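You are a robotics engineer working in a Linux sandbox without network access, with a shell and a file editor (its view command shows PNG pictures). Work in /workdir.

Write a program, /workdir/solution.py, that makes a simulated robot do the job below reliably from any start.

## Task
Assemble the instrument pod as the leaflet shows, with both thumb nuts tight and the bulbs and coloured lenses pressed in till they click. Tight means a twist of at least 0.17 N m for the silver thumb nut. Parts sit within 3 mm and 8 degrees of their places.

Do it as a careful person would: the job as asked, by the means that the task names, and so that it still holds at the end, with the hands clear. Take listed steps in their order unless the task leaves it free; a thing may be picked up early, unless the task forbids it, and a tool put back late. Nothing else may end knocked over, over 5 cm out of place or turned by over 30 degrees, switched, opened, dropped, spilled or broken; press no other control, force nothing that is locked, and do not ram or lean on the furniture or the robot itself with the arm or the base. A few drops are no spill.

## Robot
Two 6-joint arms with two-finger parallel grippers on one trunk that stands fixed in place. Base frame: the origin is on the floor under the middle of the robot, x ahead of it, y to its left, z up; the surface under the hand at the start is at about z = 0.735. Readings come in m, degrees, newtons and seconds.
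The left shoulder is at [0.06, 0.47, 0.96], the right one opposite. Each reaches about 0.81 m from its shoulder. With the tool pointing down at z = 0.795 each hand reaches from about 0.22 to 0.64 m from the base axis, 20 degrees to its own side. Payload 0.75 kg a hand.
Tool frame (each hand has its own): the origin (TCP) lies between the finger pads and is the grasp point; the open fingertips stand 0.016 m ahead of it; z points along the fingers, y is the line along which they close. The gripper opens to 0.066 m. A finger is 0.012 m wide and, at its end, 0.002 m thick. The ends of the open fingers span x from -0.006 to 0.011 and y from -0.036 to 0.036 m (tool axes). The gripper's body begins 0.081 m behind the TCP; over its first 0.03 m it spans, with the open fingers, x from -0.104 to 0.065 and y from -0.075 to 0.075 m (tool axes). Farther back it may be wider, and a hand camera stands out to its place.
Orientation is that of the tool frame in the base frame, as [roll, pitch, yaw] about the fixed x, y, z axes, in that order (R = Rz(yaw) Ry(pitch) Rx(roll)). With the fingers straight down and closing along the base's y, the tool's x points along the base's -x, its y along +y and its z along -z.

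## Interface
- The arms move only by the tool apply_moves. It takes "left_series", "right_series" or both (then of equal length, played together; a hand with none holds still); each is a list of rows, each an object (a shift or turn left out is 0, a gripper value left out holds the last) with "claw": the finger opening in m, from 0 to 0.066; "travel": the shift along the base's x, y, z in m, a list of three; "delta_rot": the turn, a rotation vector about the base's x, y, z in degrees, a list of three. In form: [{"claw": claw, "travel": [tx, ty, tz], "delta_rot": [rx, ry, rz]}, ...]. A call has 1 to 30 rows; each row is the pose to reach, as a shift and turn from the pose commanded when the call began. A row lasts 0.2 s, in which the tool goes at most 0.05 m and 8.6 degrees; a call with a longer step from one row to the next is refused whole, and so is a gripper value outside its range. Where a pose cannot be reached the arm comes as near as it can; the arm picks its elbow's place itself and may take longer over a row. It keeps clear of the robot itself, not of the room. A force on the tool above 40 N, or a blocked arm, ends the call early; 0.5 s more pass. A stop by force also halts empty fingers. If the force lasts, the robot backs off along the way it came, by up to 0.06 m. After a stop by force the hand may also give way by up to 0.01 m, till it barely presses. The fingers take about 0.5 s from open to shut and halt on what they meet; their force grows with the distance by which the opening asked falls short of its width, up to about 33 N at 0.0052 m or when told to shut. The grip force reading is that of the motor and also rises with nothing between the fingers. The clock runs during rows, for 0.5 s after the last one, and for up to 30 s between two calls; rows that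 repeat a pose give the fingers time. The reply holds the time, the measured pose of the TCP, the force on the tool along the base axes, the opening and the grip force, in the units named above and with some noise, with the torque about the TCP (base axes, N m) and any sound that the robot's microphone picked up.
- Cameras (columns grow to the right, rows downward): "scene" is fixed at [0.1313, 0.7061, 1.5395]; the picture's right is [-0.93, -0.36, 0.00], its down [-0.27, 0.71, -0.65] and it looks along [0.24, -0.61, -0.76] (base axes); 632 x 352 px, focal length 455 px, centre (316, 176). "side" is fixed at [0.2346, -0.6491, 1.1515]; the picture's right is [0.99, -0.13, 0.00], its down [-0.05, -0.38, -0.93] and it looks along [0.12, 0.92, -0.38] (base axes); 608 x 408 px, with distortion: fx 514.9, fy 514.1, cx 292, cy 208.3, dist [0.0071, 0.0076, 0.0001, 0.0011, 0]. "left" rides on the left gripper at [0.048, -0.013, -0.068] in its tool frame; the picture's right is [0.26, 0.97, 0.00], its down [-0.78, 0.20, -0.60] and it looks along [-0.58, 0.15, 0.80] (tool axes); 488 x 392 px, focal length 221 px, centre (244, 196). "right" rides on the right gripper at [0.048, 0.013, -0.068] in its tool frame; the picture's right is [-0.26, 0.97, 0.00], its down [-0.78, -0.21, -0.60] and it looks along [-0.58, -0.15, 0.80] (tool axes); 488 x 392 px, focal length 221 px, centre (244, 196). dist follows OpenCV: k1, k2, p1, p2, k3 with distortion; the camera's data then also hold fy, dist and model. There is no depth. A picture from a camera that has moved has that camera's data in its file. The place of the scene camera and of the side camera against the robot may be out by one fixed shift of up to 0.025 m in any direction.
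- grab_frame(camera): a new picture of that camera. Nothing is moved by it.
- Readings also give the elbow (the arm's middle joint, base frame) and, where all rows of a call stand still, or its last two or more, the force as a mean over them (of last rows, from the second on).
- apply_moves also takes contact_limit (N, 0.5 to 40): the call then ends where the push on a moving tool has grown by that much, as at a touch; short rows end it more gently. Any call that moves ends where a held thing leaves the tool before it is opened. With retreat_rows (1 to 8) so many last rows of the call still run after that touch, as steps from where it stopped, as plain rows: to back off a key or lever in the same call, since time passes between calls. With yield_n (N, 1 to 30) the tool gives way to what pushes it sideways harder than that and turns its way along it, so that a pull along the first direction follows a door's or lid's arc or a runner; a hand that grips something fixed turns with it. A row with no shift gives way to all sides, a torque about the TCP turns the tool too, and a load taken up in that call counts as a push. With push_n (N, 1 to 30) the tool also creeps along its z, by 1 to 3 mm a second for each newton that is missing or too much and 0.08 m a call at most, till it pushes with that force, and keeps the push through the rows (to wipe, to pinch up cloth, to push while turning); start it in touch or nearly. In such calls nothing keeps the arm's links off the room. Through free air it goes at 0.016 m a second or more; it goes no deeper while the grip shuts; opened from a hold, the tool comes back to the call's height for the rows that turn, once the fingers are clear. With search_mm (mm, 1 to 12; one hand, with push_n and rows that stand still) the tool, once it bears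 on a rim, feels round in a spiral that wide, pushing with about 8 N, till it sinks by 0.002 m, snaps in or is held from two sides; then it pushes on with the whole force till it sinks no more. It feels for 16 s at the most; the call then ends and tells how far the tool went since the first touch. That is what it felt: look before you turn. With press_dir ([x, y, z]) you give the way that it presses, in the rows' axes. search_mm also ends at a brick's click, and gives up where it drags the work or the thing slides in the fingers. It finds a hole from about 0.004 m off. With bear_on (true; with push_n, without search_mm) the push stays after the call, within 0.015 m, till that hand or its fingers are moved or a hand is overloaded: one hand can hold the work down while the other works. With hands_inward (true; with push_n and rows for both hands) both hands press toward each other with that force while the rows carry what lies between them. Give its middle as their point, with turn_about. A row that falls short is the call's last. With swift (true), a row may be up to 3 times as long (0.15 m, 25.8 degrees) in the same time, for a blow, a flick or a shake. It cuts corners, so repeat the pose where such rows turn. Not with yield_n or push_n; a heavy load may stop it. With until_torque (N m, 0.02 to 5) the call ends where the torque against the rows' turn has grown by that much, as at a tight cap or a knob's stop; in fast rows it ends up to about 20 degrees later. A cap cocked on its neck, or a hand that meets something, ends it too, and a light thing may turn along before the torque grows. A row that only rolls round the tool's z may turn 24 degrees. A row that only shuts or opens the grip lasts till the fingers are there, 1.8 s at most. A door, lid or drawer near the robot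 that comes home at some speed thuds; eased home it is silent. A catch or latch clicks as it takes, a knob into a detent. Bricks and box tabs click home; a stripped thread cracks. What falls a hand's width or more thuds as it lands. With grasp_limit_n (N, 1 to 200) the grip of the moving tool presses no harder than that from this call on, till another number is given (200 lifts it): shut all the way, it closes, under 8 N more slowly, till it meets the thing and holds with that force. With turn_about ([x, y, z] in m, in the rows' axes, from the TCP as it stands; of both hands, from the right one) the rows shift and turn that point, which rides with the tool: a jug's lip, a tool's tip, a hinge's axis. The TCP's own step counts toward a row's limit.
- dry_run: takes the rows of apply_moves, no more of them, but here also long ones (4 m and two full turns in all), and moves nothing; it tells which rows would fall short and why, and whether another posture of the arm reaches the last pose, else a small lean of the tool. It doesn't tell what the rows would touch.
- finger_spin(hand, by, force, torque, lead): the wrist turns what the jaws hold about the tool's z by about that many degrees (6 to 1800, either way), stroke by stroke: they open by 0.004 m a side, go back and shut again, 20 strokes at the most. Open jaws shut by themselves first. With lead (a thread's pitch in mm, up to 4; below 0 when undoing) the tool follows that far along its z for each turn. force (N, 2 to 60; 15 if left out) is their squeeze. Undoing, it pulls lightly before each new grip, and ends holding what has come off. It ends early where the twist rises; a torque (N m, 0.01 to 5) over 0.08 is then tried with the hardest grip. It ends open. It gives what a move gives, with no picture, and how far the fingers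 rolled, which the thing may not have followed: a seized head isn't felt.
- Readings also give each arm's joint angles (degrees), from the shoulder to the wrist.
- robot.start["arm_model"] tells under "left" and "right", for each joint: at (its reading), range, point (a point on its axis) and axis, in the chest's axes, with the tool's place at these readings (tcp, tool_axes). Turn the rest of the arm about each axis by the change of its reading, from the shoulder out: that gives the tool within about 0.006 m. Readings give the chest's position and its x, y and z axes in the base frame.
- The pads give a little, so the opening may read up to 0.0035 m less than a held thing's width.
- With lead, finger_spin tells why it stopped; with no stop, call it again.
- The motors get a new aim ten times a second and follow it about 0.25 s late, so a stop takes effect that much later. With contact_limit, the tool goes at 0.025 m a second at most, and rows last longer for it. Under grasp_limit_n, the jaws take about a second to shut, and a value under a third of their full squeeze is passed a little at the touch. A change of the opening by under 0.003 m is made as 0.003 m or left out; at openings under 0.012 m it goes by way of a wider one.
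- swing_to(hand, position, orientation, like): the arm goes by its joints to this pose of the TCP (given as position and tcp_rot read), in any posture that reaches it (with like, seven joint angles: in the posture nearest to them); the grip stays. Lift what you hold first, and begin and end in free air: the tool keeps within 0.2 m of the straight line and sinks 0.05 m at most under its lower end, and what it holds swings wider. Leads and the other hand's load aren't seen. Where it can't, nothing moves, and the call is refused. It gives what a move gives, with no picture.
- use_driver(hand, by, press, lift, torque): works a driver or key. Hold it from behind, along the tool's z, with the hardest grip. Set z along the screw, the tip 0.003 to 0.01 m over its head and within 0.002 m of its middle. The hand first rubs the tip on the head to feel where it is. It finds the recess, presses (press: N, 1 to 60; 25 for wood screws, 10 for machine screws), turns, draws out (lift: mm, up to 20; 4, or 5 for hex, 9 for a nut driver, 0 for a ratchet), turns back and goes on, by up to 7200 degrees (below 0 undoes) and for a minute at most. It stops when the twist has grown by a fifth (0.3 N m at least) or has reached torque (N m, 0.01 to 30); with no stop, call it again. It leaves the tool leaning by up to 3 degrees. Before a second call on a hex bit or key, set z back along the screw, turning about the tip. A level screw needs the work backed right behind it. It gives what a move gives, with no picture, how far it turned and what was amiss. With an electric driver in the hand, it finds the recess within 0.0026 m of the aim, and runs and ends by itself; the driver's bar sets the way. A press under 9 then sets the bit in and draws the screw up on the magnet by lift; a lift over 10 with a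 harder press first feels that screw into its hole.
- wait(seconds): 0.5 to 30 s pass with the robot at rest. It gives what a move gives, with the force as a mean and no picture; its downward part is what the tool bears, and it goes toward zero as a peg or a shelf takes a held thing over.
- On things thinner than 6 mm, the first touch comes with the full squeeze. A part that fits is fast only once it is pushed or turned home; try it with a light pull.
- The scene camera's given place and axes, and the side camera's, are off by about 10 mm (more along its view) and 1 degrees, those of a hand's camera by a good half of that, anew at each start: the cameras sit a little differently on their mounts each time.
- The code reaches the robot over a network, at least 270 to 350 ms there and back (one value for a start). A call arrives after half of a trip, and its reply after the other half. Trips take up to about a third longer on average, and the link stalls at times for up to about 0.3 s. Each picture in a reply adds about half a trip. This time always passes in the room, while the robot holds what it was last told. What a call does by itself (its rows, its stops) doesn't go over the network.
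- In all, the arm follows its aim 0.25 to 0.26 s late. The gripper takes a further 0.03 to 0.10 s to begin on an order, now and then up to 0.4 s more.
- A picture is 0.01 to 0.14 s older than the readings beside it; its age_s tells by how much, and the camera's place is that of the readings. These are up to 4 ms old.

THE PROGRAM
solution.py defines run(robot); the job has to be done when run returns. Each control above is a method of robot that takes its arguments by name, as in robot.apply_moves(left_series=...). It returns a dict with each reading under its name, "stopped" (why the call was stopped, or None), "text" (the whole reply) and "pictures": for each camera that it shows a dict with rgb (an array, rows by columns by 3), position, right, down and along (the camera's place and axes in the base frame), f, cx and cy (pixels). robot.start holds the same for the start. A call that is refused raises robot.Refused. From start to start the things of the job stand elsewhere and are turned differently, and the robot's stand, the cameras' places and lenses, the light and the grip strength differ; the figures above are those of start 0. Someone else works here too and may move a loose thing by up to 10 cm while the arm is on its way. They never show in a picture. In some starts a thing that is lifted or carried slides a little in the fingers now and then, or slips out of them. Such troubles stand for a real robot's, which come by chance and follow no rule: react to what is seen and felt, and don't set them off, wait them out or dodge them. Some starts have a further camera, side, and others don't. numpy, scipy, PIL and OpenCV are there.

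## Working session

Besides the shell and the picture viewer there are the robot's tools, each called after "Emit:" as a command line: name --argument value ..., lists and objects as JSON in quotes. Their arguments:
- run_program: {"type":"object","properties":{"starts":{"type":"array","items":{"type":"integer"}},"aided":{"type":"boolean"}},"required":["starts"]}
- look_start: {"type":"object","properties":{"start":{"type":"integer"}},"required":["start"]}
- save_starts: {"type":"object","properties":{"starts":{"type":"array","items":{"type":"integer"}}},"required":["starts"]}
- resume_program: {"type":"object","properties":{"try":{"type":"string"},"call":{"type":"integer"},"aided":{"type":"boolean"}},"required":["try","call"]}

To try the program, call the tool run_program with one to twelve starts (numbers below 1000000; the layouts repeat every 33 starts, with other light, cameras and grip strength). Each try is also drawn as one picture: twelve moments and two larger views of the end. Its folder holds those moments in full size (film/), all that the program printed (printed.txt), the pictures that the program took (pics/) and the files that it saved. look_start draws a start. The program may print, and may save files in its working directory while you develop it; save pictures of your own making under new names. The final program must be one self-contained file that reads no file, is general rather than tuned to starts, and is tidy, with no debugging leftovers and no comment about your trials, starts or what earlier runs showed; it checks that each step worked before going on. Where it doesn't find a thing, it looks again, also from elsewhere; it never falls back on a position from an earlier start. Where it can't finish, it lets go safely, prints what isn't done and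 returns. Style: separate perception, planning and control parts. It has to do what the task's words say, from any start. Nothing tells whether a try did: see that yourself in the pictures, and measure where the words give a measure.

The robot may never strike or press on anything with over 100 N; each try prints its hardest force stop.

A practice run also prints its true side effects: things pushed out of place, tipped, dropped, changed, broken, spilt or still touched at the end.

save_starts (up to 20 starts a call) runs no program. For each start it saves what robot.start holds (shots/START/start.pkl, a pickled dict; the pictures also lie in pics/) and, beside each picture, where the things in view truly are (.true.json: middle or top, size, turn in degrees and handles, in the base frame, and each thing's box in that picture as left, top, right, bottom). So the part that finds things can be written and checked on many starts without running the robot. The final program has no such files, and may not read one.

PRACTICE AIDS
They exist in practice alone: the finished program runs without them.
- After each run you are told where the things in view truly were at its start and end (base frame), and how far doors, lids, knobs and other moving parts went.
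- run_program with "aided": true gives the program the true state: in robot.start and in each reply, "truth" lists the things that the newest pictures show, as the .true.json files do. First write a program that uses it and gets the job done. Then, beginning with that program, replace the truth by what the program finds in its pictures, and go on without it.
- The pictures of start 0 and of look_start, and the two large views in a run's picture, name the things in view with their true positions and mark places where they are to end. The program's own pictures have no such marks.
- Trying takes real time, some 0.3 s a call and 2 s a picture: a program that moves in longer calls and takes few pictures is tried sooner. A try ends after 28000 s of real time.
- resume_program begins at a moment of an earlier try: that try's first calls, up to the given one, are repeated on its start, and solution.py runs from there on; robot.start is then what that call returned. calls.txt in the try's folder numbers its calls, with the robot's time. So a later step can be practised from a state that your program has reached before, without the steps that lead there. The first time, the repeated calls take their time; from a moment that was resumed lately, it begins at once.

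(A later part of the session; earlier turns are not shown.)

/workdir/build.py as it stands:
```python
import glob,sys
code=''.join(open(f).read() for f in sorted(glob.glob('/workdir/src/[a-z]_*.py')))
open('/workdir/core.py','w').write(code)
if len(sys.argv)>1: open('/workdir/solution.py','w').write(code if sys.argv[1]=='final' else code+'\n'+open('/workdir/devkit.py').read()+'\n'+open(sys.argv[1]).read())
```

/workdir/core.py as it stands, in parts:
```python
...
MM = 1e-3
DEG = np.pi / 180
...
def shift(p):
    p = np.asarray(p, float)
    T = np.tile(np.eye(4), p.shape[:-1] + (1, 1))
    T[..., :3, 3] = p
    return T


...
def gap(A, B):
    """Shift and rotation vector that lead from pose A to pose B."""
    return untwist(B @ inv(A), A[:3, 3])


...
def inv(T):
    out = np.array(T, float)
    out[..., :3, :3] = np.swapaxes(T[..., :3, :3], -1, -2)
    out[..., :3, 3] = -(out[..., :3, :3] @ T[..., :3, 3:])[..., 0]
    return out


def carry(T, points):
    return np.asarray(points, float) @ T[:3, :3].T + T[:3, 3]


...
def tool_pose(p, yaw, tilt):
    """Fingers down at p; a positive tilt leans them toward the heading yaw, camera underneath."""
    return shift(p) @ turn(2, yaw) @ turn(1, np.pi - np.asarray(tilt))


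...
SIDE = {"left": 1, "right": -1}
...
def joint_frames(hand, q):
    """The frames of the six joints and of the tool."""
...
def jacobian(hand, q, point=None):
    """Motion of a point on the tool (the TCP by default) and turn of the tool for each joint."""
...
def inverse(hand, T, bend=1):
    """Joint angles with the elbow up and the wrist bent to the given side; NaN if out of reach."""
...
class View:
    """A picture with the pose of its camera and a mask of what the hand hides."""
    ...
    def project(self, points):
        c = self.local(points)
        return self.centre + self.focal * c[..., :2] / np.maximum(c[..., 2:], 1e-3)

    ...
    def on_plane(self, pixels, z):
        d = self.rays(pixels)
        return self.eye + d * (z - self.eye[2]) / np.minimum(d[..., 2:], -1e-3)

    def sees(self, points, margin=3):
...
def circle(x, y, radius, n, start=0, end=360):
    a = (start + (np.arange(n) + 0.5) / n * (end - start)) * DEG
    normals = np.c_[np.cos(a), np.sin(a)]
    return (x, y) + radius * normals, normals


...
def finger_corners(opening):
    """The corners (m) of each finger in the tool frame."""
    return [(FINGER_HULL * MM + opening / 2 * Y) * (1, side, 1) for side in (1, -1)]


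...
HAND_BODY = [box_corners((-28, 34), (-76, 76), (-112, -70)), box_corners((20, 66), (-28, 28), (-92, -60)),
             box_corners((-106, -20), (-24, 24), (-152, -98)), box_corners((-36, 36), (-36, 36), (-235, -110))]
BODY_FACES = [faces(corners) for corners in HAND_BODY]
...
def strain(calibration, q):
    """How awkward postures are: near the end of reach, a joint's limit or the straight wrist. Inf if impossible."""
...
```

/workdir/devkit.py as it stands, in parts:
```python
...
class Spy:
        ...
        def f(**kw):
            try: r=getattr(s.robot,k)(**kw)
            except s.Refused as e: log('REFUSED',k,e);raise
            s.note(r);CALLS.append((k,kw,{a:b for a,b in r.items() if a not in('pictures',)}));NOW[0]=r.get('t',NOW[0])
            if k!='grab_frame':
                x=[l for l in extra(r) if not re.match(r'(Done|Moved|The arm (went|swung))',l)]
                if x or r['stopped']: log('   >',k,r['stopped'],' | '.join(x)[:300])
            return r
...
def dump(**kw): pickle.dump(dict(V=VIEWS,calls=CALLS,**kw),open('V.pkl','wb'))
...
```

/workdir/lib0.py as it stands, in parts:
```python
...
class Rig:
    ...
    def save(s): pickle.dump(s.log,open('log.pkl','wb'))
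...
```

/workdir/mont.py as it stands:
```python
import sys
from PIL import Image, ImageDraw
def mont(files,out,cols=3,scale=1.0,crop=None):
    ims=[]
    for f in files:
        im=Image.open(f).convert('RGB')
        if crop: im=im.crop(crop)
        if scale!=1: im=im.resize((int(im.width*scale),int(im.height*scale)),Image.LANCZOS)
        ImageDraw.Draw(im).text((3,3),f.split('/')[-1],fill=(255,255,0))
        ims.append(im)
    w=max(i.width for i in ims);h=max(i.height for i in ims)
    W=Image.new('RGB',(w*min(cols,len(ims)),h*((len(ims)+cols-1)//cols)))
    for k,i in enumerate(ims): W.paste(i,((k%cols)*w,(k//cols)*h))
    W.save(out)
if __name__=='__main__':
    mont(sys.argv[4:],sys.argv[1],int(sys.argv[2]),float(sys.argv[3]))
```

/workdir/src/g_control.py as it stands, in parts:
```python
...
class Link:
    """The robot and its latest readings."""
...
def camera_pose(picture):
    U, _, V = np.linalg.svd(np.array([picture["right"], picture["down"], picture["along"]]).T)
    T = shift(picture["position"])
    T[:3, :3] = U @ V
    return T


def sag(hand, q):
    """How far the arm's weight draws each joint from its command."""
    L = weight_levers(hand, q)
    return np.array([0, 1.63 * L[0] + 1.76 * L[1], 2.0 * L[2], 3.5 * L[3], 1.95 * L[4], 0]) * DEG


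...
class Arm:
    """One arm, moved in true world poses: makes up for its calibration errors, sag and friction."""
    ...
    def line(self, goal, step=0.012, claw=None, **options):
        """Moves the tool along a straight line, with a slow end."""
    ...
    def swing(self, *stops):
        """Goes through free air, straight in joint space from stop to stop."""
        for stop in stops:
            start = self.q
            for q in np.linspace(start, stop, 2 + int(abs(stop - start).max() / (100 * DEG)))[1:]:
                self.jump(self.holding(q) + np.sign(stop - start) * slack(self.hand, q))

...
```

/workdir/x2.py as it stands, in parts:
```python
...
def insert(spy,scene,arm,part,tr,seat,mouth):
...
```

```bash
cd /workdir; cut -c1-220 runs/010_start0/log.txt | head -120
```

```text
[25 31s] left mount 1.00 0.87/12.5/1.9 0.83/0.5/0.5 0.64/1.6/0.2 0.71/1.6/0.6 0.84/1.1/0.3 0.81/0.9/0.2 0.97/1.4/0.5 0.91/1.3/0.2 0.90/1.6/0.7 0.78/1.6/0.4 0.74/3.7/0.7 0.94/0.6/0.1 chi [1. 3. 3. 3. 1. 2. 2. 2. 2. 8. 3. 
[50 62s] right mount 1.00 0.84/16.6/3.4 0.71/3.8/0.3 0.72/1.0/0.2 1.00/5.8/0.5 0.87/2.3/0.3 0.80/1.7/0.6 0.89/2.6/0.4 0.83/1.6/0.3 0.77/3.9/1.1 0.76/2.0/0.7 0.70/0.4/0.5 0.99/1.0/0.4 chi [2. 3. 4. 1. 2. 4. 2. 2. 3. 5. 3.
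[52 66s] bulb left final tilts -38/52 cost 1.7 [-112.85   47.69    6.  ]
[55 69s]   part 0.76/48 [ 0.55 -0.05 -0.85  0.04  0.09 -0.83]
[58 74s]   part 0.66/98 [-0.54 -0.04  0.24 -0.17 -0.09 -0.16]
[59 77s]   at grasp [ 0.87 -0.34  1.93  0.04 -0.11 -0.04]
[60 78s]   shut 10.7 [ 1.36 -0.84  1.48 -0.13 -0.28  0.  ] 32.9
[61 78s]   held 0.87/75 [ 0.39  0.07 -0.78  0.02 -4.13 -0.22] sd [0.2  0.08 0.44 3.4  0.98 2.97] open 10.7
[62 81s]   risen [ 1.95 -1.52  0.22 -0.16 -0.27  0.04]
[63 81s]   held 0.66/59 [-0.58  0.25  2.6   0.51  5.58 -1.43] sd [0.26 0.11 0.53 3.91 1.15 2.78] open 10.7
[63 81s]   truth bulb [-109.8   46.1   77. ] t90 y-167; bulb [-90.5 198.5   6. ] t90 y-103; bulb [-102.1  -54.8    6. ] t90 y-143;
[68 88s]   held 0.64/59 [ 0.94 -0.87 -3.11 -2.47 -6.68  2.72] sd [0.25 0.1  0.53 3.55 1.04 3.23] open 10.7
[68 88s]   pod 0.71/57 [ 0.47  0.08  0.73  0.11 -0.21 -0.16]
[70 90s]   held 0.63/61 [ 1.13 -0.08 -1.99  0.24 -4.86  0.16] sd [0.24 0.1  0.52 3.21 0.97 3.4 ] open 10.7
[70 90s]   pod 0.88/87 [ 0.24 -0.32  0.38  0.1  -0.43  0.15]
[71 93s]   above [-0.34 -0.3  11.6   0.12 -0.03 -0.2 ]
[72 96s]   in [ 2.4  -2.34  7.46 -0.47 -0.55  0.04]
[73 96s]   held 0.52/51 [ 0.11 -0.04 -0.37  0.08 -1.    0.17] sd [0.24 0.1  0.53 3.1  0.96 3.44] open 10.7
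[73 96s]   in [ 2.31 -2.38  7.66 -0.17 -1.51 -0.11]
[73 96s]   truth bulb [28.1 -7.5 24. ] t10 y-165; bulb [-92.5 200.4   6. ] t90 y-103; bulb [-104.1  -52.8    6. ] t90 y-143;
[74 98s]   push 3 [-1.65 -2.25  2.84 -0.78  0.21  0.34] [-0.63, 0.61, 5.15]
[75 100s]   push 6 [-2.29 -2.45  2.47 -1.26  0.54  1.05] [0.44, 0.36, 9.06]
[76 102s]   push 10 [-3.   -2.69  2.35 -2.34  1.45  2.14] [2.18, -0.25, 13.05]
[77 104s]    > apply_moves None heard: snap
[77 104s]   push 14 [-4.66 -3.02  0.9  -3.37  2.35  3.36] [3.6, -1.51, 16.22]
[78 106s]   push 18 [-7.02 -3.1   0.63 -4.39  3.24  4.43] [5.1, -2.59, 20.87]
[79 108s]   push 22 [-9.83 -3.51 -0.65 -5.25  4.09  5.39] [4.49, -2.35, 26.24]
[80 110s]   push 26 [-11.86  -3.78  -1.02  -5.98   4.81   6.35] [3.85, 0.14, 33.48]
[82 111s]   held 0.55/56 [ 0.38 -0.35 -3.64 -0.15  1.93  1.15] sd [0.22 0.1  0.39 3.19 1.48 3.31] open 10.9
[82 111s]   eased [-13.86  -5.55   5.8   -6.26   6.98   5.4 ]
[85 115s]   part 0.57/48 [-5.36 -0.43  1.16  0.05  0.01  7.77]
[85 115s]   truth bulb [25.1 -7.6 18. ] t0 y-158; bulb [-85.5 199.5   6. ] t90 y-103; bulb [-97.1 -53.7   6. ] t90 y-143;
[85 115s] bulb left final tilts 38/-52 cost 2.1 [-90.49 199.1    6.  ]
[89 120s]   part 0.73/51 [-0.31  0.65 -0.02 -0.11  0.02 -0.71]
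[95 129s]   part 0.78/125 [ 0.11 -0.18 -0.58  0.91 -0.23 -0.52]
[96 132s]   at grasp [ 1.28 -0.27  0.61 -0.14 -0.2  -0.18]
[97 133s]   shut 10.7 [ 0.54  0.3   0.83  0.02  0.01 -0.04] 33.4
[98 133s]   held 0.84/57 [-0.95 -0.43  0.7   0.14 -2.33 -0.13] sd [0.35 0.13 0.62 3.58 1.   2.44] open 10.7
[99 136s]   risen [-0.04 -0.32  0.6  -0.1   0.   -0.23]
[100 136s]   held 0.63/44 [ 0.34 -0.05 -0.57 -0.37  0.43  0.18] sd [0.45 0.15 0.77 3.63 1.02 2.59] open 10.7
[100 136s]   truth bulb [25.1 -7.6 18. ] t0 y-158; bulb [-84.5 199.6  78. ] t90 y-3; bulb [-97.1 -53.7   6. ] t90 y-143;
[103 142s]   held 0.77/53 [ 0.21  0.07 -0.46 -0.67  0.31 -0.59] sd [0.34 0.13 0.62 3.58 0.87 2.62] open 10.7
[103 142s]   pod 0.89/89 [-5.67 -0.4   0.53  0.13 -0.05 -0.02]
[105 145s]   held 0.46/33 [ 0.26 -0.62 -1.72  0.94  0.58  0.95] sd [0.4  0.15 0.7  3.69 1.29 2.87] open 10.7
[105 145s]   pod 0.90/121 [ 0.2   0.01  0.86  0.23 -0.22 -0.06]
[106 148s]   above [ 0.37  0.72 11.82  0.1  -0.21 -0.07]
[107 149s]   above [ 0.74 -0.73 11.56  0.   -0.21 -0.09]
[108 151s]   above [ 0.15  0.75  9.29  0.14 -0.17 -0.03]
[109 154s]   in [ 1.84 -1.91  5.53 -0.57 -0.79  0.17]
[110 154s]   held 0.56/40 [ 0.38 -0.15  0.41  0.78  3.22  1.08] sd [0.4  0.16 0.74 3.46 1.21 2.9 ] open 10.7
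[110 154s]   in [ 2.98 -1.12  5.63  1.56 -3.54  0.19]
[110 154s]   truth bulb [25.1 -7.6 18. ] t0 y-158; bulb [-0.9 -8.  22. ] t3 y-165; bulb [-100.1  -51.8    6. ] t90 y-143;
[111 156s]   push 3 [ 1.26 -2.24  2.72 -0.82 -0.28  0.56] [2.06, -3.41, 4.21]
[112 158s]   push 6 [-0.14 -1.41  2.53 -1.15  0.39  1.17] [3.75, -2.19, 8.23]
[113 160s]   push 10 [-1.36 -1.01  2.15 -2.14  1.23  2.09] [3.12, -1.46, 14.7]
[114 162s]    > apply_moves None heard: snap
[114 162s]   push 14 [-2.95 -0.75  1.53 -3.04  2.2   3.1 ] [4.52, -1.91, 19.47]
[115 163s]   push 18 [-3.76 -0.79  1.43 -3.83  2.9   4.13] [4.95, 0.8, 28.55]
[116 165s]   push 22 [-4.31 -0.68  1.12 -4.84  3.75  5.18] [6.52, -1.99, 32.48]
[117 167s]    > apply_moves stopped in row 5 (left hand): the force on the tool passed its limit at 44 N (the readings are from after the stop); the commanded pose is now the measured one stops so far: 1, the hardest at 
[117 167s]   push 26 [-4.74 -0.14  1.97 -5.2   3.99  5.97] [7.55, -1.84, 40.18]
[118 168s]    > swing_to None stops so far: 1, the hardest at 44 N
[119 169s]    > apply_moves None heard: pop | stops so far: 1, the hardest at 44 N
[120 169s]   held 0.80/59 [ 1.13  1.17  0.6  -4.22 13.78 -3.51] sd [0.38 0.12 0.7  2.6  0.81 3.39] open 10.7
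[120 169s]   eased [  1.33  -1.64   7.24  -6.65 -10.67   6.45]
[121 171s]    > apply_moves None stops so far: 1, the hardest at 44 N
[122 174s]    > apply_moves None stops so far: 1, the hardest at 44 N
[123 174s]   part 0.76/16 [-1.52  0.29 -0.09 -0.06  0.02 -0.96]
[123 174s]   truth bulb [25. -8. 18.] t0 y-158; bulb [-0. -7. 19.] t0 y-159; bulb [-95. -51.   6.] t90 y-144;
[123 174s] bulb left final tilts 52/-38 cost 1.5 [-102.07  -54.14    6.  ]
[124 175s]    > apply_moves None stops so far: 1, the hardest at 44 N
[125 176s]    > swing_to None stops so far: 1, the hardest at 44 N
[126 179s]    > swing_to None stops so far: 1, the hardest at 44 N
[127 180s]    > swing_to None stops so far: 1, the hardest at 44 N
[128 180s]   part 0.90/60 [ 1.92 -0.79 -0.22 -0.25  0.37 -1.36]
[129 182s]    > swing_to None stops so far: 1, the hardest at 44 N
[130 183s]    > swing_to None stops so far: 1, the hardest at 44 N
[131 185s]    > swing_to None stops so far: 1, the hardest at 44 N
[132 186s]    > swing_to None stops so far: 1, the hardest at 44 N
[133 188s]    > apply_moves None left hand out of reach, approached as far as the arm can: row 4 (row 4: the arm would meet the robot's body; short by 0.01 m and 0.0 degrees) | stops so far: 1, the hardest at 44 N
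[134 188s]   part 0.74/122 [-0.05  0.06 -0.03  0.8  -1.11  0.85]
[135 190s]    > swing_to None stops so far: 1, the hardest at 44 N
[136 191s]    > apply_moves None left hand out of reach, approached as far as the arm can: row 2 (row 2: the arm would meet the robot's body; short by 0.007 m and 0.0 degrees) | stops so far: 1, the hardest at 44 N
[136 191s]   at grasp [ 0.95 -0.72 36.25 -1.04  0.95 -1.01]
[137 192s]    > apply_moves None stops so far: 1, the hardest at 44 N
[137 192s]   shut 0.0 [ 1.7  -1.96 34.09 -1.33  0.85 -0.93] 25.4
[138 192s]   held 0.72/69 [-0.39  0.08  0.63 -0.59 -2.23 -0.18] sd [0.16 0.12 0.7  2.88 0.93 3.31] open 0.0
[139 194s]    > swing_to None stops so far: 1, the hardest at 44 N
[140 196s]    > apply_moves None stops so far: 1, the hardest at 44 N
[140 196s]   risen [-0.24 -1.27  0.69 -0.1   0.04 -0.33]
[141 196s]   held 0.24/20 [-1.27  0.24 -2.76 -0.87  4.74 -0.3 ] sd [0.27 0.23 1.29 2.82 1.59 3.96] open 0.0
[141 196s]   truth bulb [25. -8. 18.] t0 y-158; bulb [-0. -7. 19.] t0 y-159; bulb [-95. -51.   6.] t90 y-144;
[142 198s]    > swing_to None stops so far: 1, the hardest at 44 N
[143 200s]    > swing_to None stops so far: 1, the hardest at 44 N
[144 202s]    > swing_to None stops so far: 1, the hardest at 44 N
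[145 202s]   held 0.22/21 [-0.03 -1.07  0.15 -1.37 -5.5  -1.12] sd [0.27 0.17 1.38 3.27 1.31 3.56] open 0.0
[145 202s]   pod 0.96/255 [-2.49 -0.14  0.35  0.17 -0.19  1.37]
[146 204s]    > apply_moves None left hand out of reach, approached as far as the arm can: row 2 (row 2: the arm would meet the robot's body; short by 0.006 m and 1.0 degrees) | stops so far: 1, the hardest at 44 N
[147 204s]   held 0.29/30 [  1.48  -1.07  -0.31  -0.45 -11.23  -0.62] sd [0.2  0.14 1.01 3.79 1.03 2.95] open 0.0
[147 204s]   pod 0.96/248 [-0.26 -0.49  0.2   0.12 -0.11 -0.27]
[148 206s]    > swing_to None stops so far: 1, the hardest at 44 N
[149 207s]    > apply_moves None left hand out of reach, approached as far as the arm can: row 1 (row 1: the arm would meet the robot's body; short by 0.007 m and 1.0 degrees) | stops so far: 1, the hardest at 44 N
[149 207s]   above [-0.24  2.35 55.18 -2.52 15.07  0.46]
[150 208s]    > swing_to None stops so far: 1, the hardest at 44 N
[151 209s]    > apply_moves None left hand out of reach, approached as far as the arm can: row 1 (row 1: the arm would meet the robot's body; short by 0.006 m and 1.0 degrees) | stops so far: 1, the hardest at 44 N
[151 209s]   above [ 1.82  1.72 56.93 -2.94 14.41  0.62]
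[152 210s]    > swing_to None stops so far: 1, the hardest at 44 N
[153 211s]    > apply_moves None left hand out of reach, approached as far as the arm can: row 1 (row 1: the arm would meet the robot's body; short by 0.006 m and 1.0 degrees) | stops so far: 1, the hardest at 44 N
[153 211s]   above [ 2.85  2.02 58.2  -2.8  13.96  0.58]
[154 212s]    > swing_to None stops so far: 1, the hardest at 44 N
[155 213s]    > apply_moves None left hand out of reach, approached as far as the arm can: row 1 (row 1: the arm would meet the robot's body; short by 0.004 m and 0.0 degrees) | stops so far: 1, the hardest at 44 N
[155 213s]   in [ 4.3   1.72 59.51 -2.92 13.47  0.58]
[156 213s]   held 0.26/24 [-0.15 -0.46  3.13 -2.92 13.59 -2.58] sd [0.29 0.17 1.44 3.21 1.64 3.76] open 0.0
[156 213s]   in [ 9.31  1.57 56.74 -6.35 -0.19 -0.65]
[156 213s]   truth bulb [25. -8. 18.] t0 y-158; bulb [-0. -7. 19.] t0 y-159; bulb [-95. -51.   6.] t90 y-144;
[157 214s]    > swing_to None stops so far: 1, the hardest at 44 N
[158 216s]    > apply_moves None left hand out of reach, approached as far as the arm can: row 1 (row 1: the arm would meet the robot's body; short by 0.025 m and 3.0 degrees) | stops so far: 1, the hardest at 44 N
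[158 216s] Traceback (most recent call last):
  File "solution.py", line 1470, in run
    goal,seat=insert(spy,scene,arm,part,tr,seat,.0074);press(spy,arm,goal,(3,6,10,14,18,22,26))
```

```bash
cd /workdir
cat > dv.py <<'E'
from core import *
import pickle,glob
from PIL import Image
np.set_printoptions(precision=2,suppress=True,linewidth=190)
U6=np.repeat([MM,DEG],3)
class Lazy(dict):
    def __missing__(e,k):
        if k!='v': raise KeyError(k)
        rgb=cv2.imdecode(e['rgb'],1).astype(np.float32)/.8 if e['rgb'].ndim<3 else e['rgb'].astype(np.float32)
        h=e['hidden'];h=np.unpackbits(h).reshape(rgb.shape[:2])>0 if h is not None and h.ndim==1 else h
        e['v']=View(rgb,221.3,np.array([243.5,195.5]),e['pose'],h);return e['v']
def load(run):
    D=pickle.load(open(f'/workdir/runs/{run}/V.pkl','rb'));D['V']=[Lazy(e,run=run) for e in D['V']];return D
def crop(v,p,r,size=240,marks=(),text=''):
    "crop of radius r (m) round the point p"
    u=v.project(p);k=size/2/(r*v.focal/np.linalg.norm(v.eye-p));M=np.array([[k,0,size/2-k*u[0]],[0,k,size/2-k*u[1]]])
    o=cv2.warpAffine(np.clip(v.rgb,0,255).astype(np.uint8),M,(size,size),flags=cv2.INTER_CUBIC)
    for pts,col in marks:
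        for w in v.project(pts).reshape(-1,2): cv2.circle(o,tuple(np.round(np.clip(M@np.r_[w,1],-999,9999)).astype(int)),1 if k>3.5 else 0,col,-1)
    if text: cv2.putText(o,text,(3,14),0,.45,(255,255,0))
    return o
def sheet(tiles,cols,out='/workdir/v/a.png'):
    tiles=list(tiles);tiles+=[tiles[0]*0]*(-len(tiles)%cols)
    Image.fromarray(np.vstack([np.hstack(tiles[i:i+cols]) for i in range(0,len(tiles),cols)])).save(out)
def overlay(v,P,sc=1,col=(255,0,255)):
    o=cv2.resize(np.clip(v.rgb,0,255).astype(np.uint8),None,fx=sc,fy=sc,interpolation=cv2.INTER_CUBIC if sc>1 else cv2.INTER_AREA)
    for u in v.project(P[View.sees(View(v.rgb,v.focal,v.centre,v.pose),P)]): 
        u=np.round((u+.5)*sc-.5).astype(int);o[u[1],u[0]]=col;o[u[1],min(u[0]+1,o.shape[1]-1)]=col
    return o
E
cat > sv.py <<'E'
"sv.py run first last [radius mm | 0 = whole] [cols]: the views between two call numbers"
from dv import *
import sys
D=load(sys.argv[1]);a,b=int(sys.argv[2]),int(sys.argv[3]);r=float(sys.argv[4]) if len(sys.argv)>4 else 22;cols=int(sys.argv[5]) if len(sys.argv)>5 else (6 if r else 3);T=[]
for e in D['V']:
    if a<=e['call']<=b:
        if r:
            p=carry(e['tool'],[.003,0,.014]) if e['held'] or not e['marks'] else e['marks'][0].mean(0) if len(e['marks'][0]) else carry(e['tool'],[.003,0,.014])
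            T.append(crop(e['v'],p,r*MM,240,[(m,c) for m,c in zip(e['marks'],[(255,0,255),(0,255,255),(255,255,0)]*9)],str(e['call'])))
        else:
            o=overlay(e['v'],np.vstack(e['marks']+[np.zeros((0,3))]),1 if cols<4 else .7);cv2.putText(o,'%d %s'%(e['call'],e['by']),(3,14),0,.45,(255,255,0));T.append(o)
sheet(T,cols)
E
python3 sv.py 010_start0 52 123; for s in 1 4; do grep -v "stops so far" runs/010_start$s/log.txt | cut -c1-150 | sed 's/ sd \[.*\]//' | sed -n 3,36p; done
```

```text
[51 66s] bulb right relay tilts 15/15 cost 2.8 [-141.   89.   -4.]
[54 78s]   part 0.26/16 [ 3.3  -0.69 -0.03  0.03  0.    5.63]
[57 82s]   part 0.24/38 [ 0.36 -0.03 -0.18  0.08  0.01  2.74]
[58 85s]   at grasp [-2.33  3.34 12.15  0.7   0.21  0.01]
[59 87s]   shut 0.0 [-2.34  3.49 12.28  0.71  0.2   0.11] 23.9
[60 87s]   held 0.24/18 [-0.9  -0.01  0.8   0.59 -5.55  1.87] open 0.0
[61 90s]   risen [ 0.06 -0.03  0.04  0.25  0.12 -0.2 ]
[62 90s]   held 0.16/11 [-4.17  1.34 -0.68 -0.01  2.35 -0.04] open 0.0
[62 90s]   truth bulb [-141.   89.   -4.] t90 y-92; bulb [-156.  198.   -4.] t90 y-2; bulb [-73.  79.   6.] t90 y-21;
[64 93s]   held 0.22/10 [-3.7   0.43 -0.49  0.17  1.71  0.95] open 0.0
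[66 98s]   down [-0.8   0.17 -1.15 -0.03  0.13  0.26]
[69 102s]   part 0.17/13 [  3.25  -2.65  -0.18   0.03   0.01 -12.58]
[69 102s] bulb right final tilts 45/-45 cost 1.3 [  53.25 -232.65    5.84]
[73 107s]   part 0.07/5 [-2.29 -3.57 -0.07  0.02  0.   -5.39]
[79 116s]   part 0.12/21 [  2.61  -2.46  -1.31   0.14  -0.01 -15.96]
[80 118s]   at grasp [-0.57 -0.19  0.5  -0.13 -0.02  0.18]
[81 120s]   shut 0.0 [-0.18 -0.16  0.59 -0.1  -0.04  0.07] 25.9
[82 120s]   held 0.61/11 [-2.01  0.33 -0.39  0.79  1.99  0.42] open 0.0
[83 123s]   risen [ 0.73 -0.39 -0.7  -0.07 -0.   -0.03]
[84 123s]   held 0.50/19 [ 1.85  1.26  1.71 -6.   10.78 -4.22] open 0.0
[84 123s]   truth bulb [-141.   89.   -4.] t90 y-92; bulb [-156.  198.   -4.] t90 y-2; bulb [-73.  79.   6.] t90 y-21;
[89 130s]   held 0.50/18 [-0.6   0.85  0.05 -1.26  7.57 -0.36] open 0.0
[89 130s]   pod 0.97/139 [ 0.74  0.07  1.42 -0.06  0.01  0.16]
[91 133s]   held 0.64/23 [-0.94  2.33  2.16 -0.33  3.23 -0.27] open 0.0
[91 133s]   pod 0.95/122 [ 0.04  0.07  1.07  0.03 -0.01  0.04]
[92 135s]   above [-0.35 -1.05 12.08 -0.19  0.01  0.02]
[93 137s]   above [ 0.78 -0.17 10.81  0.03 -0.09 -0.32]
[94 139s]   above [-0.56 -1.    8.26 -0.26  0.1   0.1 ]
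[95 141s]   in [ 0.06 -0.17  0.05 -0.28 -0.    0.1 ]
[96 141s]   held 0.80/33 [ -0.18   1.41   2.66   6.89 -10.4    4.31] open 0.0
[96 141s]   in [-1.56  0.61 -2.31  7.61 10.58  0.07]
[96 141s]   truth bulb [-141.   89.   -4.] t90 y-92; bulb [-156.  198.   -4.] t90 y-2; bulb [-73.  79.   6.] t90 y-21;
[97 144s]   push 3 [-3.53 -1.16  0.89  0.21  0.68 -0.43] [-1.3, -3.44, 1.99]
[98 146s]   push 6 [-7.42 -2.33 -4.77  0.37  1.74 -1.4 ] [-1.15, -2.37, 1.87]
[51 65s] bulb left final tilts 38/-52 cost 2.0 [-168.  140.   -4.]
[54 69s]   part 0.21/13 [ 1.63  0.13  0.09 -0.1   0.19 -4.94]
[60 78s]   part 0.22/33 [ 0.38  0.38 -1.22  0.2  -0.23  3.51]
[61 81s]    > apply_moves None heard: thud
[61 81s]   at grasp [-0.56  0.27  0.41 -0.12 -0.03 -0.04]
[62 82s]    > apply_moves None heard: thud, thud
[62 82s]   shut 0.0 [-0.55  0.3   0.49 -0.12 -0.05 -0.13] 24.3
[63 82s]   held 0.11/2 [-1.28  0.02 -0.55  0.02  1.47  0.07] open 0.0
[64 85s]   risen [ 0.4  -0.65  0.92 -0.05 -0.16  0.03]
[65 85s]   held 0.20/2 [-2.34 -0.38 -0.55 -0.63  2.13 -0.72] open 0.0
[65 85s]   truth bulb [ 239. -503. -739.] t90 y0; bulb [-63. 153.   6.] t90 y-92; bulb [-92. 276.   6.] t90 y55;
[70 92s]   held 0.64/7 [ 0.17 -0.21  0.24 -0.36 -1.05 -0.47] open 0.0
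[70 92s]   pod 0.87/48 [-0.    1.55  0.28  0.05 -0.08 -0.19]
[72 95s]   held 0.36/9 [ 2.85 -0.39  1.42 -0.43 -3.05 -0.6 ] open 0.0
[72 95s]   pod 0.78/67 [ 0.31 -0.68  0.03  0.25 -0.13  0.09]
[73 98s]   above [ 0.73 -0.04 12.15 -0.11 -0.04 -0.07]
[74 100s]   above [ 0.37 -0.39 11.35  0.02 -0.18 -0.16]
[75 103s]   in [ 0.06  0.06  0.59  0.21 -0.16 -0.25]
[76 103s]   held 0.75/6 [-3.04  0.19 -1.43  0.4   4.46  0.44] open 0.0
[76 103s]   in [-1.87  0.11 -0.95  0.77 -4.61 -0.4 ]
[76 103s]   truth bulb [ 239. -503. -739.] t90 y0; bulb [-63. 153.   6.] t90 y-92; bulb [-92. 276.   6.] t90 y55;
[77 105s]   push 3 [-3.61  0.63 -3.9  -0.3   0.83  0.69] [0.19, -0.58, 2.36]
[78 107s]   push 6 [-4.4   0.9  -4.08 -0.94  1.58  1.33] [1.18, -1.87, 5.77]
[79 109s]   push 10 [-6.13  1.16 -4.37 -2.47  3.16  2.83] [2.46, -1.5, 10.45]
[80 111s]   push 14 [-7.74  1.28 -4.47 -3.77  4.57  4.07] [2.66, -0.46, 15.31]
[81 113s]   push 18 [-9.56  1.23 -5.16 -4.87  5.85  5.2 ] [3.25, -0.36, 21.06]
[82 115s]   push 22 [-11.77   0.86  -5.49  -5.94   7.04   6.24] [3.12, 0.07, 28.36]
[83 117s]   push 26 [-14.06   0.49  -5.84  -6.97   8.07   7.44] [3.15, 1.25, 34.71]
[85 118s]   held 0.75/6 [-0.01 -0.02  0.12  0.04  0.33  0.01] open 0.0
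[85 118s]   eased [-12.89   0.72  -2.42  -7.49   7.98   8.11]
[88 122s]   part 0.26/7 [ 5.53  1.86  0.09  0.05  0.02 -0.36]
[88 122s]   truth bulb [ 227.  -522.6 -739. ] t90 y-3; bulb [-40.3 148.3   6. ] t90 y-95; bulb [-62.8 272.7   6. ] t90 y52;
[88 122s] bulb left final tilts 38/-52 cost 1.2 [-63. 153.   6.]
[93 128s]   part 0.86/54 [-0.04  0.81 -0.69  0.16 -0.01 -2.26]
```

View /workdir/v/a.png

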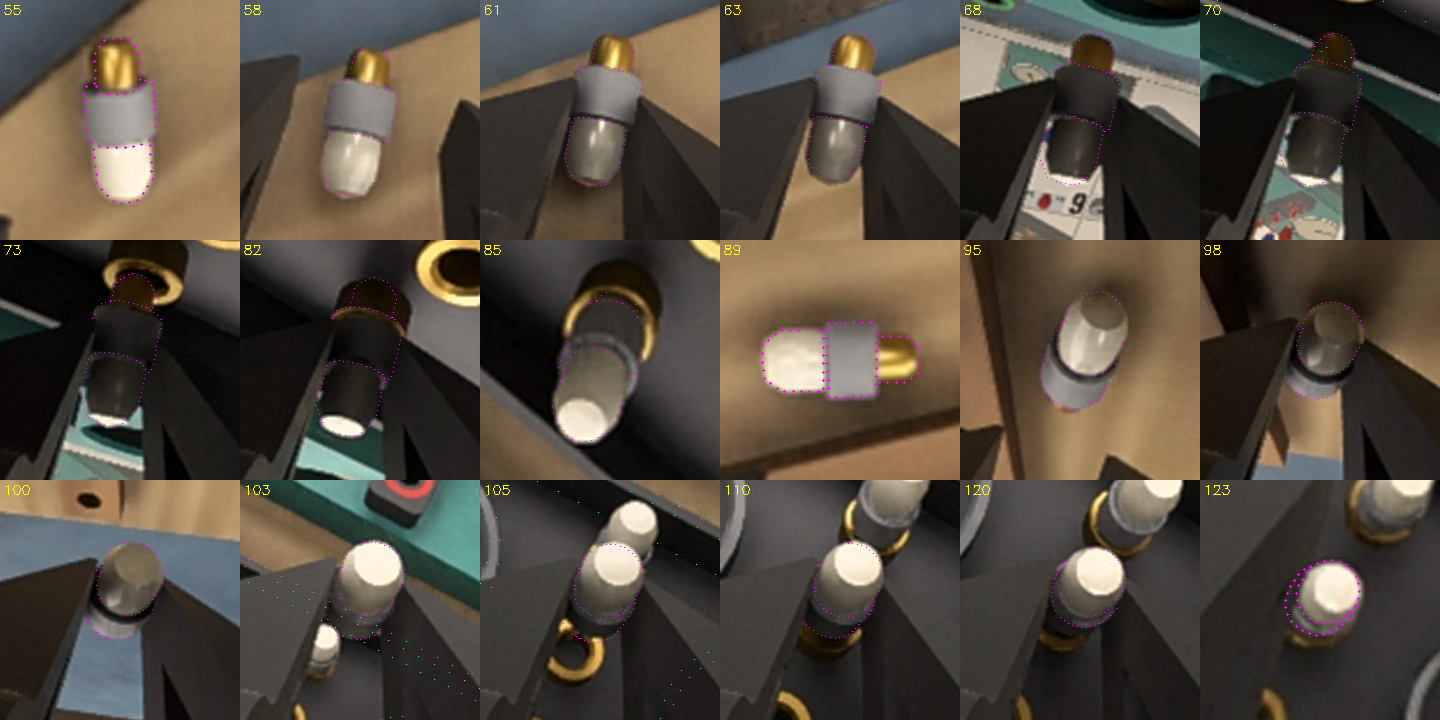

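```bash
cd /workdir; python3 - <<'E'
from dv import *
rows=[]
for s in(0,1,4):
    D=load(f'010_start{s}')
    for k,kw,r in D['calls']:
        d=r.get('dev')
        if d and not r['stopped'] and 'out of reach' not in r['text']:
            h=d['h'];J=jacobian(h,d['q']);w=np.r_[r[h+'_mean force'],r[h+'_ft_torque']];tau=-J.T@w
            rows.append((s,d['F'],tau,d['cmd']-d['q']+sag(h,d['q']),w))
for j in range(6):
    x=np.array([r[3][j] for r in rows]);y=np.array([r[2][j] for r in rows]);k,c=np.polyfit(x,y,1);print(j,'K %.1f c %.2f rms %.3f'%(k,c,np.std(y-k*x-c)),'range',x.min()/DEG,x.max()/DEG)
for r in rows[:14]: print(r[0],r[1],r[2],r[3]/DEG,r[4])
E
python3 mont.py v/a.png 2 1 start0/pics/000_left.png start0/pics/000_right.png shots/1/pics/000_scene.png shots/4/pics/000_scene.png
```

```text
0 K 92.7 c 0.01 rms 0.268 range -1.3956739672870493 0.8886519166113611
1 K 234.8 c -0.53 rms 0.839 range 0.13558712979787294 4.7251445001395425
2 K 243.4 c -0.12 rms 0.436 range -0.23573202845645266 2.4638154270164376
3 K 49.7 c 0.01 rms 0.206 range -4.770534356554143 2.4968756200128905
4 K 86.7 c 0.04 rms 0.311 range -2.1271307155955568 0.7063568928135106
5 K 18.6 c -0.08 rms 0.107 range -0.4520307104844572 0.43160622505073815
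0 3 [ 0.04  2.27  0.87 -0.49 -0.57 -0.12] [ 0.14  0.81  0.14 -0.72 -0.15  0.06] [-0.63  0.61  5.15  0.18 -0.16 -0.02]
0 6 [-0.23  4.44  2.25 -0.92 -0.67 -0.04] [ 0.09  1.13  0.5  -1.39 -0.48  0.15] [ 0.44  0.36  9.06  0.04 -0.19 -0.05]
0 10 [-0.57  6.58  3.72 -1.52 -0.78 -0.15] [-0.25  1.79  0.92 -1.67 -0.44 -0.13] [ 2.18 -0.25 13.05  0.11 -0.19 -0.13]
0 14 [-0.68  8.51  5.25 -1.91 -0.65 -0.09] [-0.46  2.26  1.35 -1.96 -0.52 -0.14] [ 3.6  -1.51 16.22  0.05 -0.2  -0.1 ]
0 18 [-0.86 11.07  7.05 -2.49 -0.67 -0.11] [-0.62  2.99  1.49 -2.33 -0.56 -0.16] [ 5.1  -2.59 20.87  0.09 -0.27 -0.1 ]
0 22 [-0.75 13.39  8.01 -2.82 -1.   -0.2 ] [-0.69  3.55  1.68 -2.82 -0.64 -0.13] [ 4.49 -2.35 26.24  0.28 -0.27 -0.07]
0 26 [-1.32 16.34  8.79 -3.28 -1.71 -0.29] [-0.78  4.13  1.98 -3.36 -0.92 -0.24] [ 3.85  0.14 33.48  0.38 -0.31 -0.12]
0 3 [ 0.26  2.66  2.31 -1.   -0.25 -0.03] [-0.02  0.45  0.58 -1.34 -0.69  0.43] [ 2.06 -3.41  4.21  0.12 -0.24  0.04]
0 6 [-0.68  4.43  3.01 -1.51 -0.97 -0.04] [-0.12  1.    0.74 -1.83 -1.03  0.03] [ 3.75 -2.19  8.23  0.12 -0.36 -0.01]
0 10 [-0.6   7.13  3.96 -2.04 -1.66 -0.15] [-0.34  1.76  0.91 -2.7  -1.17  0.07] [ 3.12 -1.46 14.7   0.2  -0.39 -0.09]
0 14 [-0.93  9.39  5.24 -2.72 -2.14 -0.25] [-0.54  2.47  1.21 -3.3  -1.4  -0.15] [ 4.52 -1.91 19.47  0.33 -0.47 -0.13]
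0 18 [-1.69 13.14  6.36 -3.5  -3.2  -0.34] [-0.73  3.06  1.7  -4.04 -1.9  -0.33] [ 4.95  0.8  28.55  0.25 -0.49 -0.35]
0 22 [-1.6  15.38  8.26 -4.21 -3.38 -0.37] [-1.05  3.73  2.06 -4.77 -2.13 -0.45] [ 6.52 -1.99 32.48  0.53 -0.66 -0.16]
1 3 [ 0.45  0.34 -0.81  0.07 -0.71  0.09] [-0.07  0.83 -0.24  0.27 -0.1   0.22] [-1.3  -3.44  1.99 -0.07 -0.04  0.06]
```

View /workdir/v/a.png

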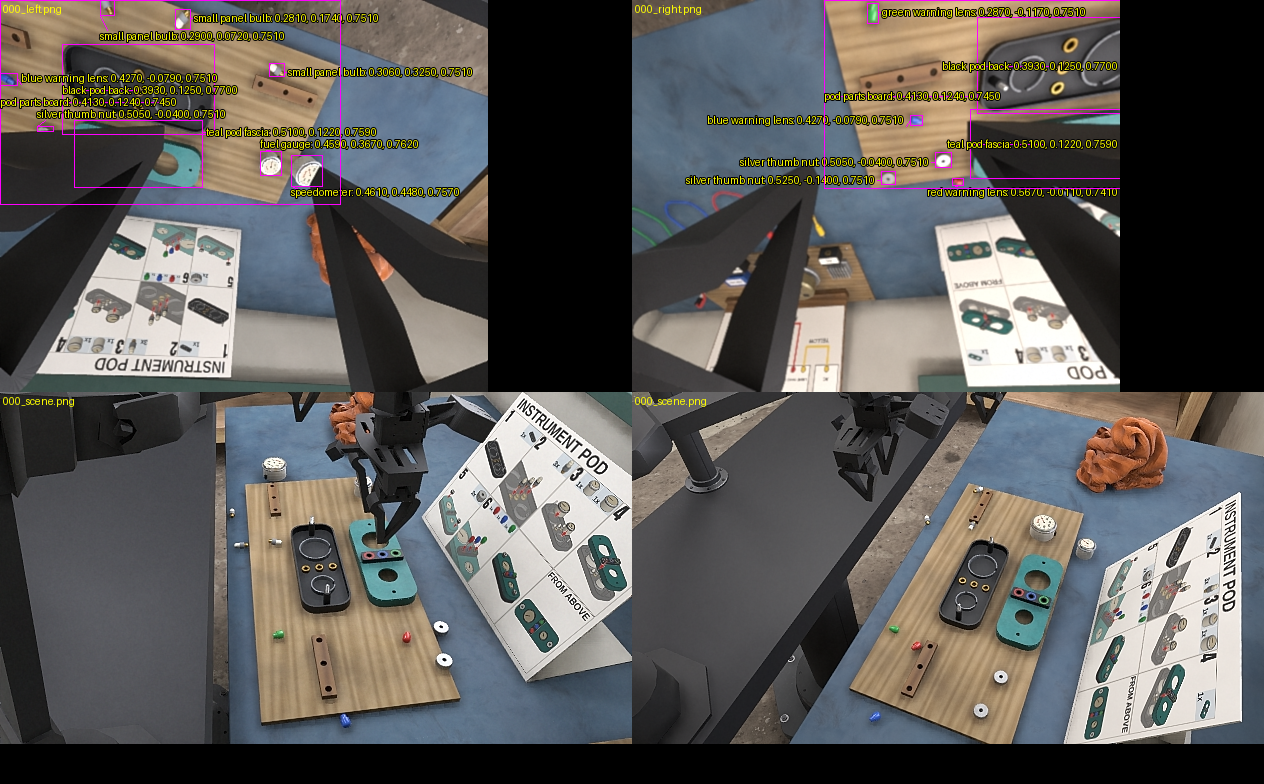

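```bash
cd /workdir; sed -i 's/^STIFFNESS = .*/STIFFNESS = np.array([95, 240, 240, 50, 88, 20])/' src/g_control.py; cat > x3.py <<'E'
def run(robot):
    link=Link(robot);arms=[Arm(link,h) for h in SIDE];out=[];rng=np.random.default_rng(1)
    for a in arms: a.swing(inverse(a.hand,tool_pose([.3,.44*SIDE[a.hand],1.05],0,0)))
    for a in arms:
        h=a.hand;n=0
        while n<130:
            y=rng.uniform(-.1,.5)*SIDE[h];z=rng.uniform(.745,.92);yaw=rng.uniform(-100,100)*DEG+(np.pi if rng.random()<.5 else 0);tilt=rng.uniform(-10,60)*DEG*np.sign(np.cos(yaw))
            P=np.array([tool_pose([x,y,z],yaw,tilt) for x in np.linspace(.40,.40-.008*28,29)]);q=inverse(h,P)
            if np.isnan(q).any() or not np.isfinite(strain(a.calibration,q)).all(): continue
            n+=1;P=np.r_[(shift(.08*Z)@P[0])[None],P];steps=[gap(a.aim,T) for T in P]
            try: r=robot.dry_run(**{h+'_series':[{"travel": s[:3].tolist(), "delta_rot": (s[3:] / DEG).tolist()} for s in steps]});out.append((h,P,r['text'] if isinstance(r,dict) else r))
            except robot.Refused as e: out.append((h,P,'REFUSED '+str(e)))
    pickle.dump(out,open('P.pkl','wb'))
E
python3 build.py x3.py
```

```text
(no output)
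```

Emit:
run_program --starts '[1]'

```text
start 1: the program ran to its end; ended at 90 s after 262 calls; force stops 0; side effects: none; picture: runs/011_start1/film.png
truly, at the start (base frame, m): black pod back middle [0.365, -0.03, 0.77], turned -90.0 degrees; speedometer middle [0.31, 0.314, 0.752], turned 131.0 degrees; fuel gauge middle [0.498, 0.202, 0.762], turned 6.0 degrees; teal pod fascia middle [0.482, -0.03, 0.759], turned -90.0 degrees; small panel bulb middle [0.224, 0.059, 0.741], turned -92.0 degrees; small panel bulb middle [0.209, 0.168, 0.741], turned -2.0 degrees; small panel bulb middle [0.292, 0.049, 0.751], turned -21.0 degrees; silver thumb nut middle [0.544, -0.199, 0.741], turned -9.0 degrees; silver thumb nut middle [0.523, -0.27, 0.751], turned -78.0 degrees; green warning lens middle [0.277, -0.183, 0.751], turned -171.0 degrees; blue warning lens middle [0.357, -0.341, 0.741], turned 102.0 degrees; red warning lens middle [0.481, -0.215, 0.751], turned 66.0 degrees; pod parts board middle [0.385, -0.03, 0.745], turned -90.0 degrees; pod leaflet middle [0.72, -0.096, 0.868], turned -85.0 degrees; yellow patch lead middle [0.514, -0.515, 0.737]; yellow plug middle [0.609, -0.479, 0.741], turned -90.0 degrees
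truly, at the end (base frame, m): black pod back middle [0.365, -0.03, 0.77], turned -90.0 degrees; speedometer middle [0.31, 0.314, 0.752], turned 131.0 degrees; fuel gauge middle [0.498, 0.202, 0.762], turned 6.0 degrees; teal pod fascia middle [0.482, -0.03, 0.759], turned -90.0 degrees; small panel bulb middle [0.224, 0.059, 0.741], turned -92.0 degrees; small panel bulb middle [0.209, 0.168, 0.741], turned -2.0 degrees; small panel bulb middle [0.292, 0.049, 0.751], turned -21.0 degrees; silver thumb nut middle [0.544, -0.199, 0.741], turned -9.0 degrees; silver thumb nut middle [0.523, -0.27, 0.751], turned -78.0 degrees; green warning lens middle [0.277, -0.183, 0.751], turned -171.0 degrees; blue warning lens middle [0.357, -0.341, 0.741], turned 102.0 degrees; red warning lens middle [0.481, -0.215, 0.751], turned 66.0 degrees; yellow patch lead middle [0.514, -0.515, 0.737]; orange work shirt middle [0.589, 0.495, 0.781], its own corners (two of the hem, then the upper outer ends) [[0.549, 0.535, 0.737], [0.483, 0.461, 0.737], [0.605, 0.435, 0.736], [0.513, 0.602, 0.736]], the middle of its top edge [0.59, 0.497, 0.737], 12% lying open; red patch lead middle [0.514, -0.645, 0.737]; yellow plug middle [0.609, -0.479, 0.741], turned -90.0 degrees
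```

```bash
cd /workdir; python3 - <<'E'
from dv import *
O=pickle.load(open(glob.glob('runs/011*/P.pkl')[0],'rb'))
for h,P,t in O[:7]: print(t[:500].replace('\n',' | '));print()
import json
c=json.load(open('shots/1/pics/000_scene.json'));print(c)
E
```

```text
every row is in reach

every row is in reach

left hand would fall short: row 27, 28, 29, 30 (row 27: the arm would meet the robot's body; short by 0.009 m and 0.0 degrees; no clear posture reaches the last pose from here)

left hand would fall short: row 1, 2, 3, 4, 5, 6, 7, 8, 9, 10, 11, 12, 13, 14, 15, 16, 17, 18, 19, 20, 21, 22, 23, 24, 25, 26, 27, 28, 29, 30 (row 1: joint 6 at its end (1 is at the shoulder); short by 0.055 m and 25.0 degrees; no clear posture reaches the last pose from here)

left hand would fall short: row 19, 20, 21, 22, 23, 24, 25, 26, 27, 28, 29, 30 (row 19: the arm would meet the robot's body; short by 0.003 m and 0.0 degrees; no clear posture reaches the last pose from here)

every row is in reach

left hand would fall short: row 16, 17, 18, 19, 20, 21, 22, 23, 24, 25, 26, 27, 28, 29, 30 (row 16: the arm would meet the robot's body; short by 0.009 m and 0.0 degrees; no clear posture reaches the last pose from here)

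{'position': [0.2546, -0.6898, 1.3742], 'right': [0.9902, -0.1395, 0.0], 'down': [-0.0966, -0.6858, -0.7213], 'along': [0.1006, 0.7142, -0.6926], 'f': 483.6, 'cx': 316.0, 'cy': 176.0, 'age_s': 0.127}
```

```bash
cd /workdir; cat > m6.py <<'E'
from dv import *
import re
from scipy.optimize import least_squares,differential_evolution
O=pickle.load(open(glob.glob('runs/011*/P.pkl')[0],'rb'));B=[];F=[]
for h,P,t in O:
    m=re.search(r"\(row (\d+): the arm would meet the robot's body; short by ([\d.]+) m",t)
    if m and int(m[1])>2: B.append((h,shift([float(m[2]),0,0])@P[int(m[1])-1]))
    elif t.startswith('every'): F.append((h,P[-1]))
print(len(B),len(F))
c=json=None
import json;c=json.load(open('shots/1/pics/000_scene.json'));v=View(np.zeros((352,632,3)),c['f'],np.array([316,176]),camera_pose(c));print(v.on_plane([[213,100],[211,300]],.833))
def pts(h,T):
    fr=joint_frames(h,inverse(h,T));w=fr[3][:3,3];e=fr[2][:3,3]
    return np.vstack([carry(T,np.vstack(HAND_BODY+finger_corners(.066))),])
def sd(p,x0,z0): 
    d=np.stack([p[...,0]-x0,p[...,2]-z0],-1);return np.linalg.norm(np.maximum(d,0),axis=-1)+np.minimum(d.max(-1),0)
edge=np.c_[np.zeros(140),np.linspace(-.7,.7,140),np.zeros(140)]
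for x0,z0 in((.15,.833),(.16,.833),(.17,.833)):
    E=np.vstack([edge+[x0,0,z0],edge+[x0,0,z0-.02],edge+[x0-.02,0,z0],edge+[x0-.04,0,z0]])
    def d(h,T):
        l=np.c_[carry(inv(T),E),np.ones(len(E))].T;return [ (Fc@l).max(0).min()/MM for Fc in BODY_FACES]
    D=np.array([d(*b) for b in B]);print(x0,z0,np.percentile(D.min(1),[0,10,25,50,75,90,100]),np.bincount(D.argmin(1)),[np.percentile(D.min(1)[D.argmin(1)==k],[10,50,90]) for k in range(4) if (D.argmin(1)==k).any()],'free min',np.sort([min(d(*f)) for f in F])[:5])
import matplotlib
E
python3 m6.py 2>&1 | head -20; python3 - <<'E'
import sys;sys.path.insert(0,'/workdir')
from dv import *
import re
O=pickle.load(open(glob.glob('/workdir/runs/011*/P.pkl')[0],'rb'))
img=np.full((700,1400,3),255,np.uint8)
for h,P,t in O:
    m=re.search(r"\(row (\d+): the arm would meet the robot's body; short by ([\d.]+) m",t)
    if m and int(m[1])>2:
        T=shift([float(m[2]),0,0])@P[int(m[1])-1];col=(255,0,0) if T[2,0]<0 else (0,0,255)
        a,b=carry(T,[[0,0,0],[0,0,-.2]]);f=lambda p:(int(p[0]*2000),int((1.08-p[2])*2000));cv2.line(img,f(a),f(b),col)
        c=carry(T,[0,0,-.1]);cv2.circle(img,(int(1050+c[1]*600),int(c[0]*2000)),3,col,-1)
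cv2.rectangle(img,(0,int((1.08-.833)*2000)),(320,700),(0,0,0))
Image.fromarray(img).save('/workdir/v/a.png')
E
```

```text
166 68
[[ 0.17  0.11  0.83]
 [ 0.17 -0.34  0.83]]
0.15 0.833 [-2.04  9.13 13.9  25.11 45.1  66.4  94.17] [75 58 28  5] [array([ 9.07, 20.76, 44.79]), array([11.46, 42.41, 74.21]), array([11.26, 25.65, 64.87]), array([ 6.72, 10.61, 18.02])] free min [ 5.37 28.87 29.15 32.03 32.24]
0.16 0.833 [-2.54  3.18  9.54 23.95 44.66 65.04 93.55] [64 68 29  5] [array([ 1.89, 13.47, 40.38]), array([ 5.2 , 40.89, 69.23]), array([ 6.18, 24.22, 64.15]), array([ 1.25,  5.85, 11.92])] free min [ 6.55 27.33 29.33 31.97 32.06]
0.17 0.833 [-7.92 -1.89  3.68 22.97 42.62 64.96 94.17] [59 73 29  5] [array([-2.33,  5.89, 38.22]), array([ 0.63, 35.05, 67.73]), array([-0.64, 24.65, 64.95]), array([-3.54,  1.1 ,  6.31])] free min [14.65 28.19 28.87 31.56 32.72]
Traceback (most recent call last):
  File "/workdir/m6.py", line 23, in <module>
    import matplotlib
ModuleNotFoundError: No module named 'matplotlib'
```

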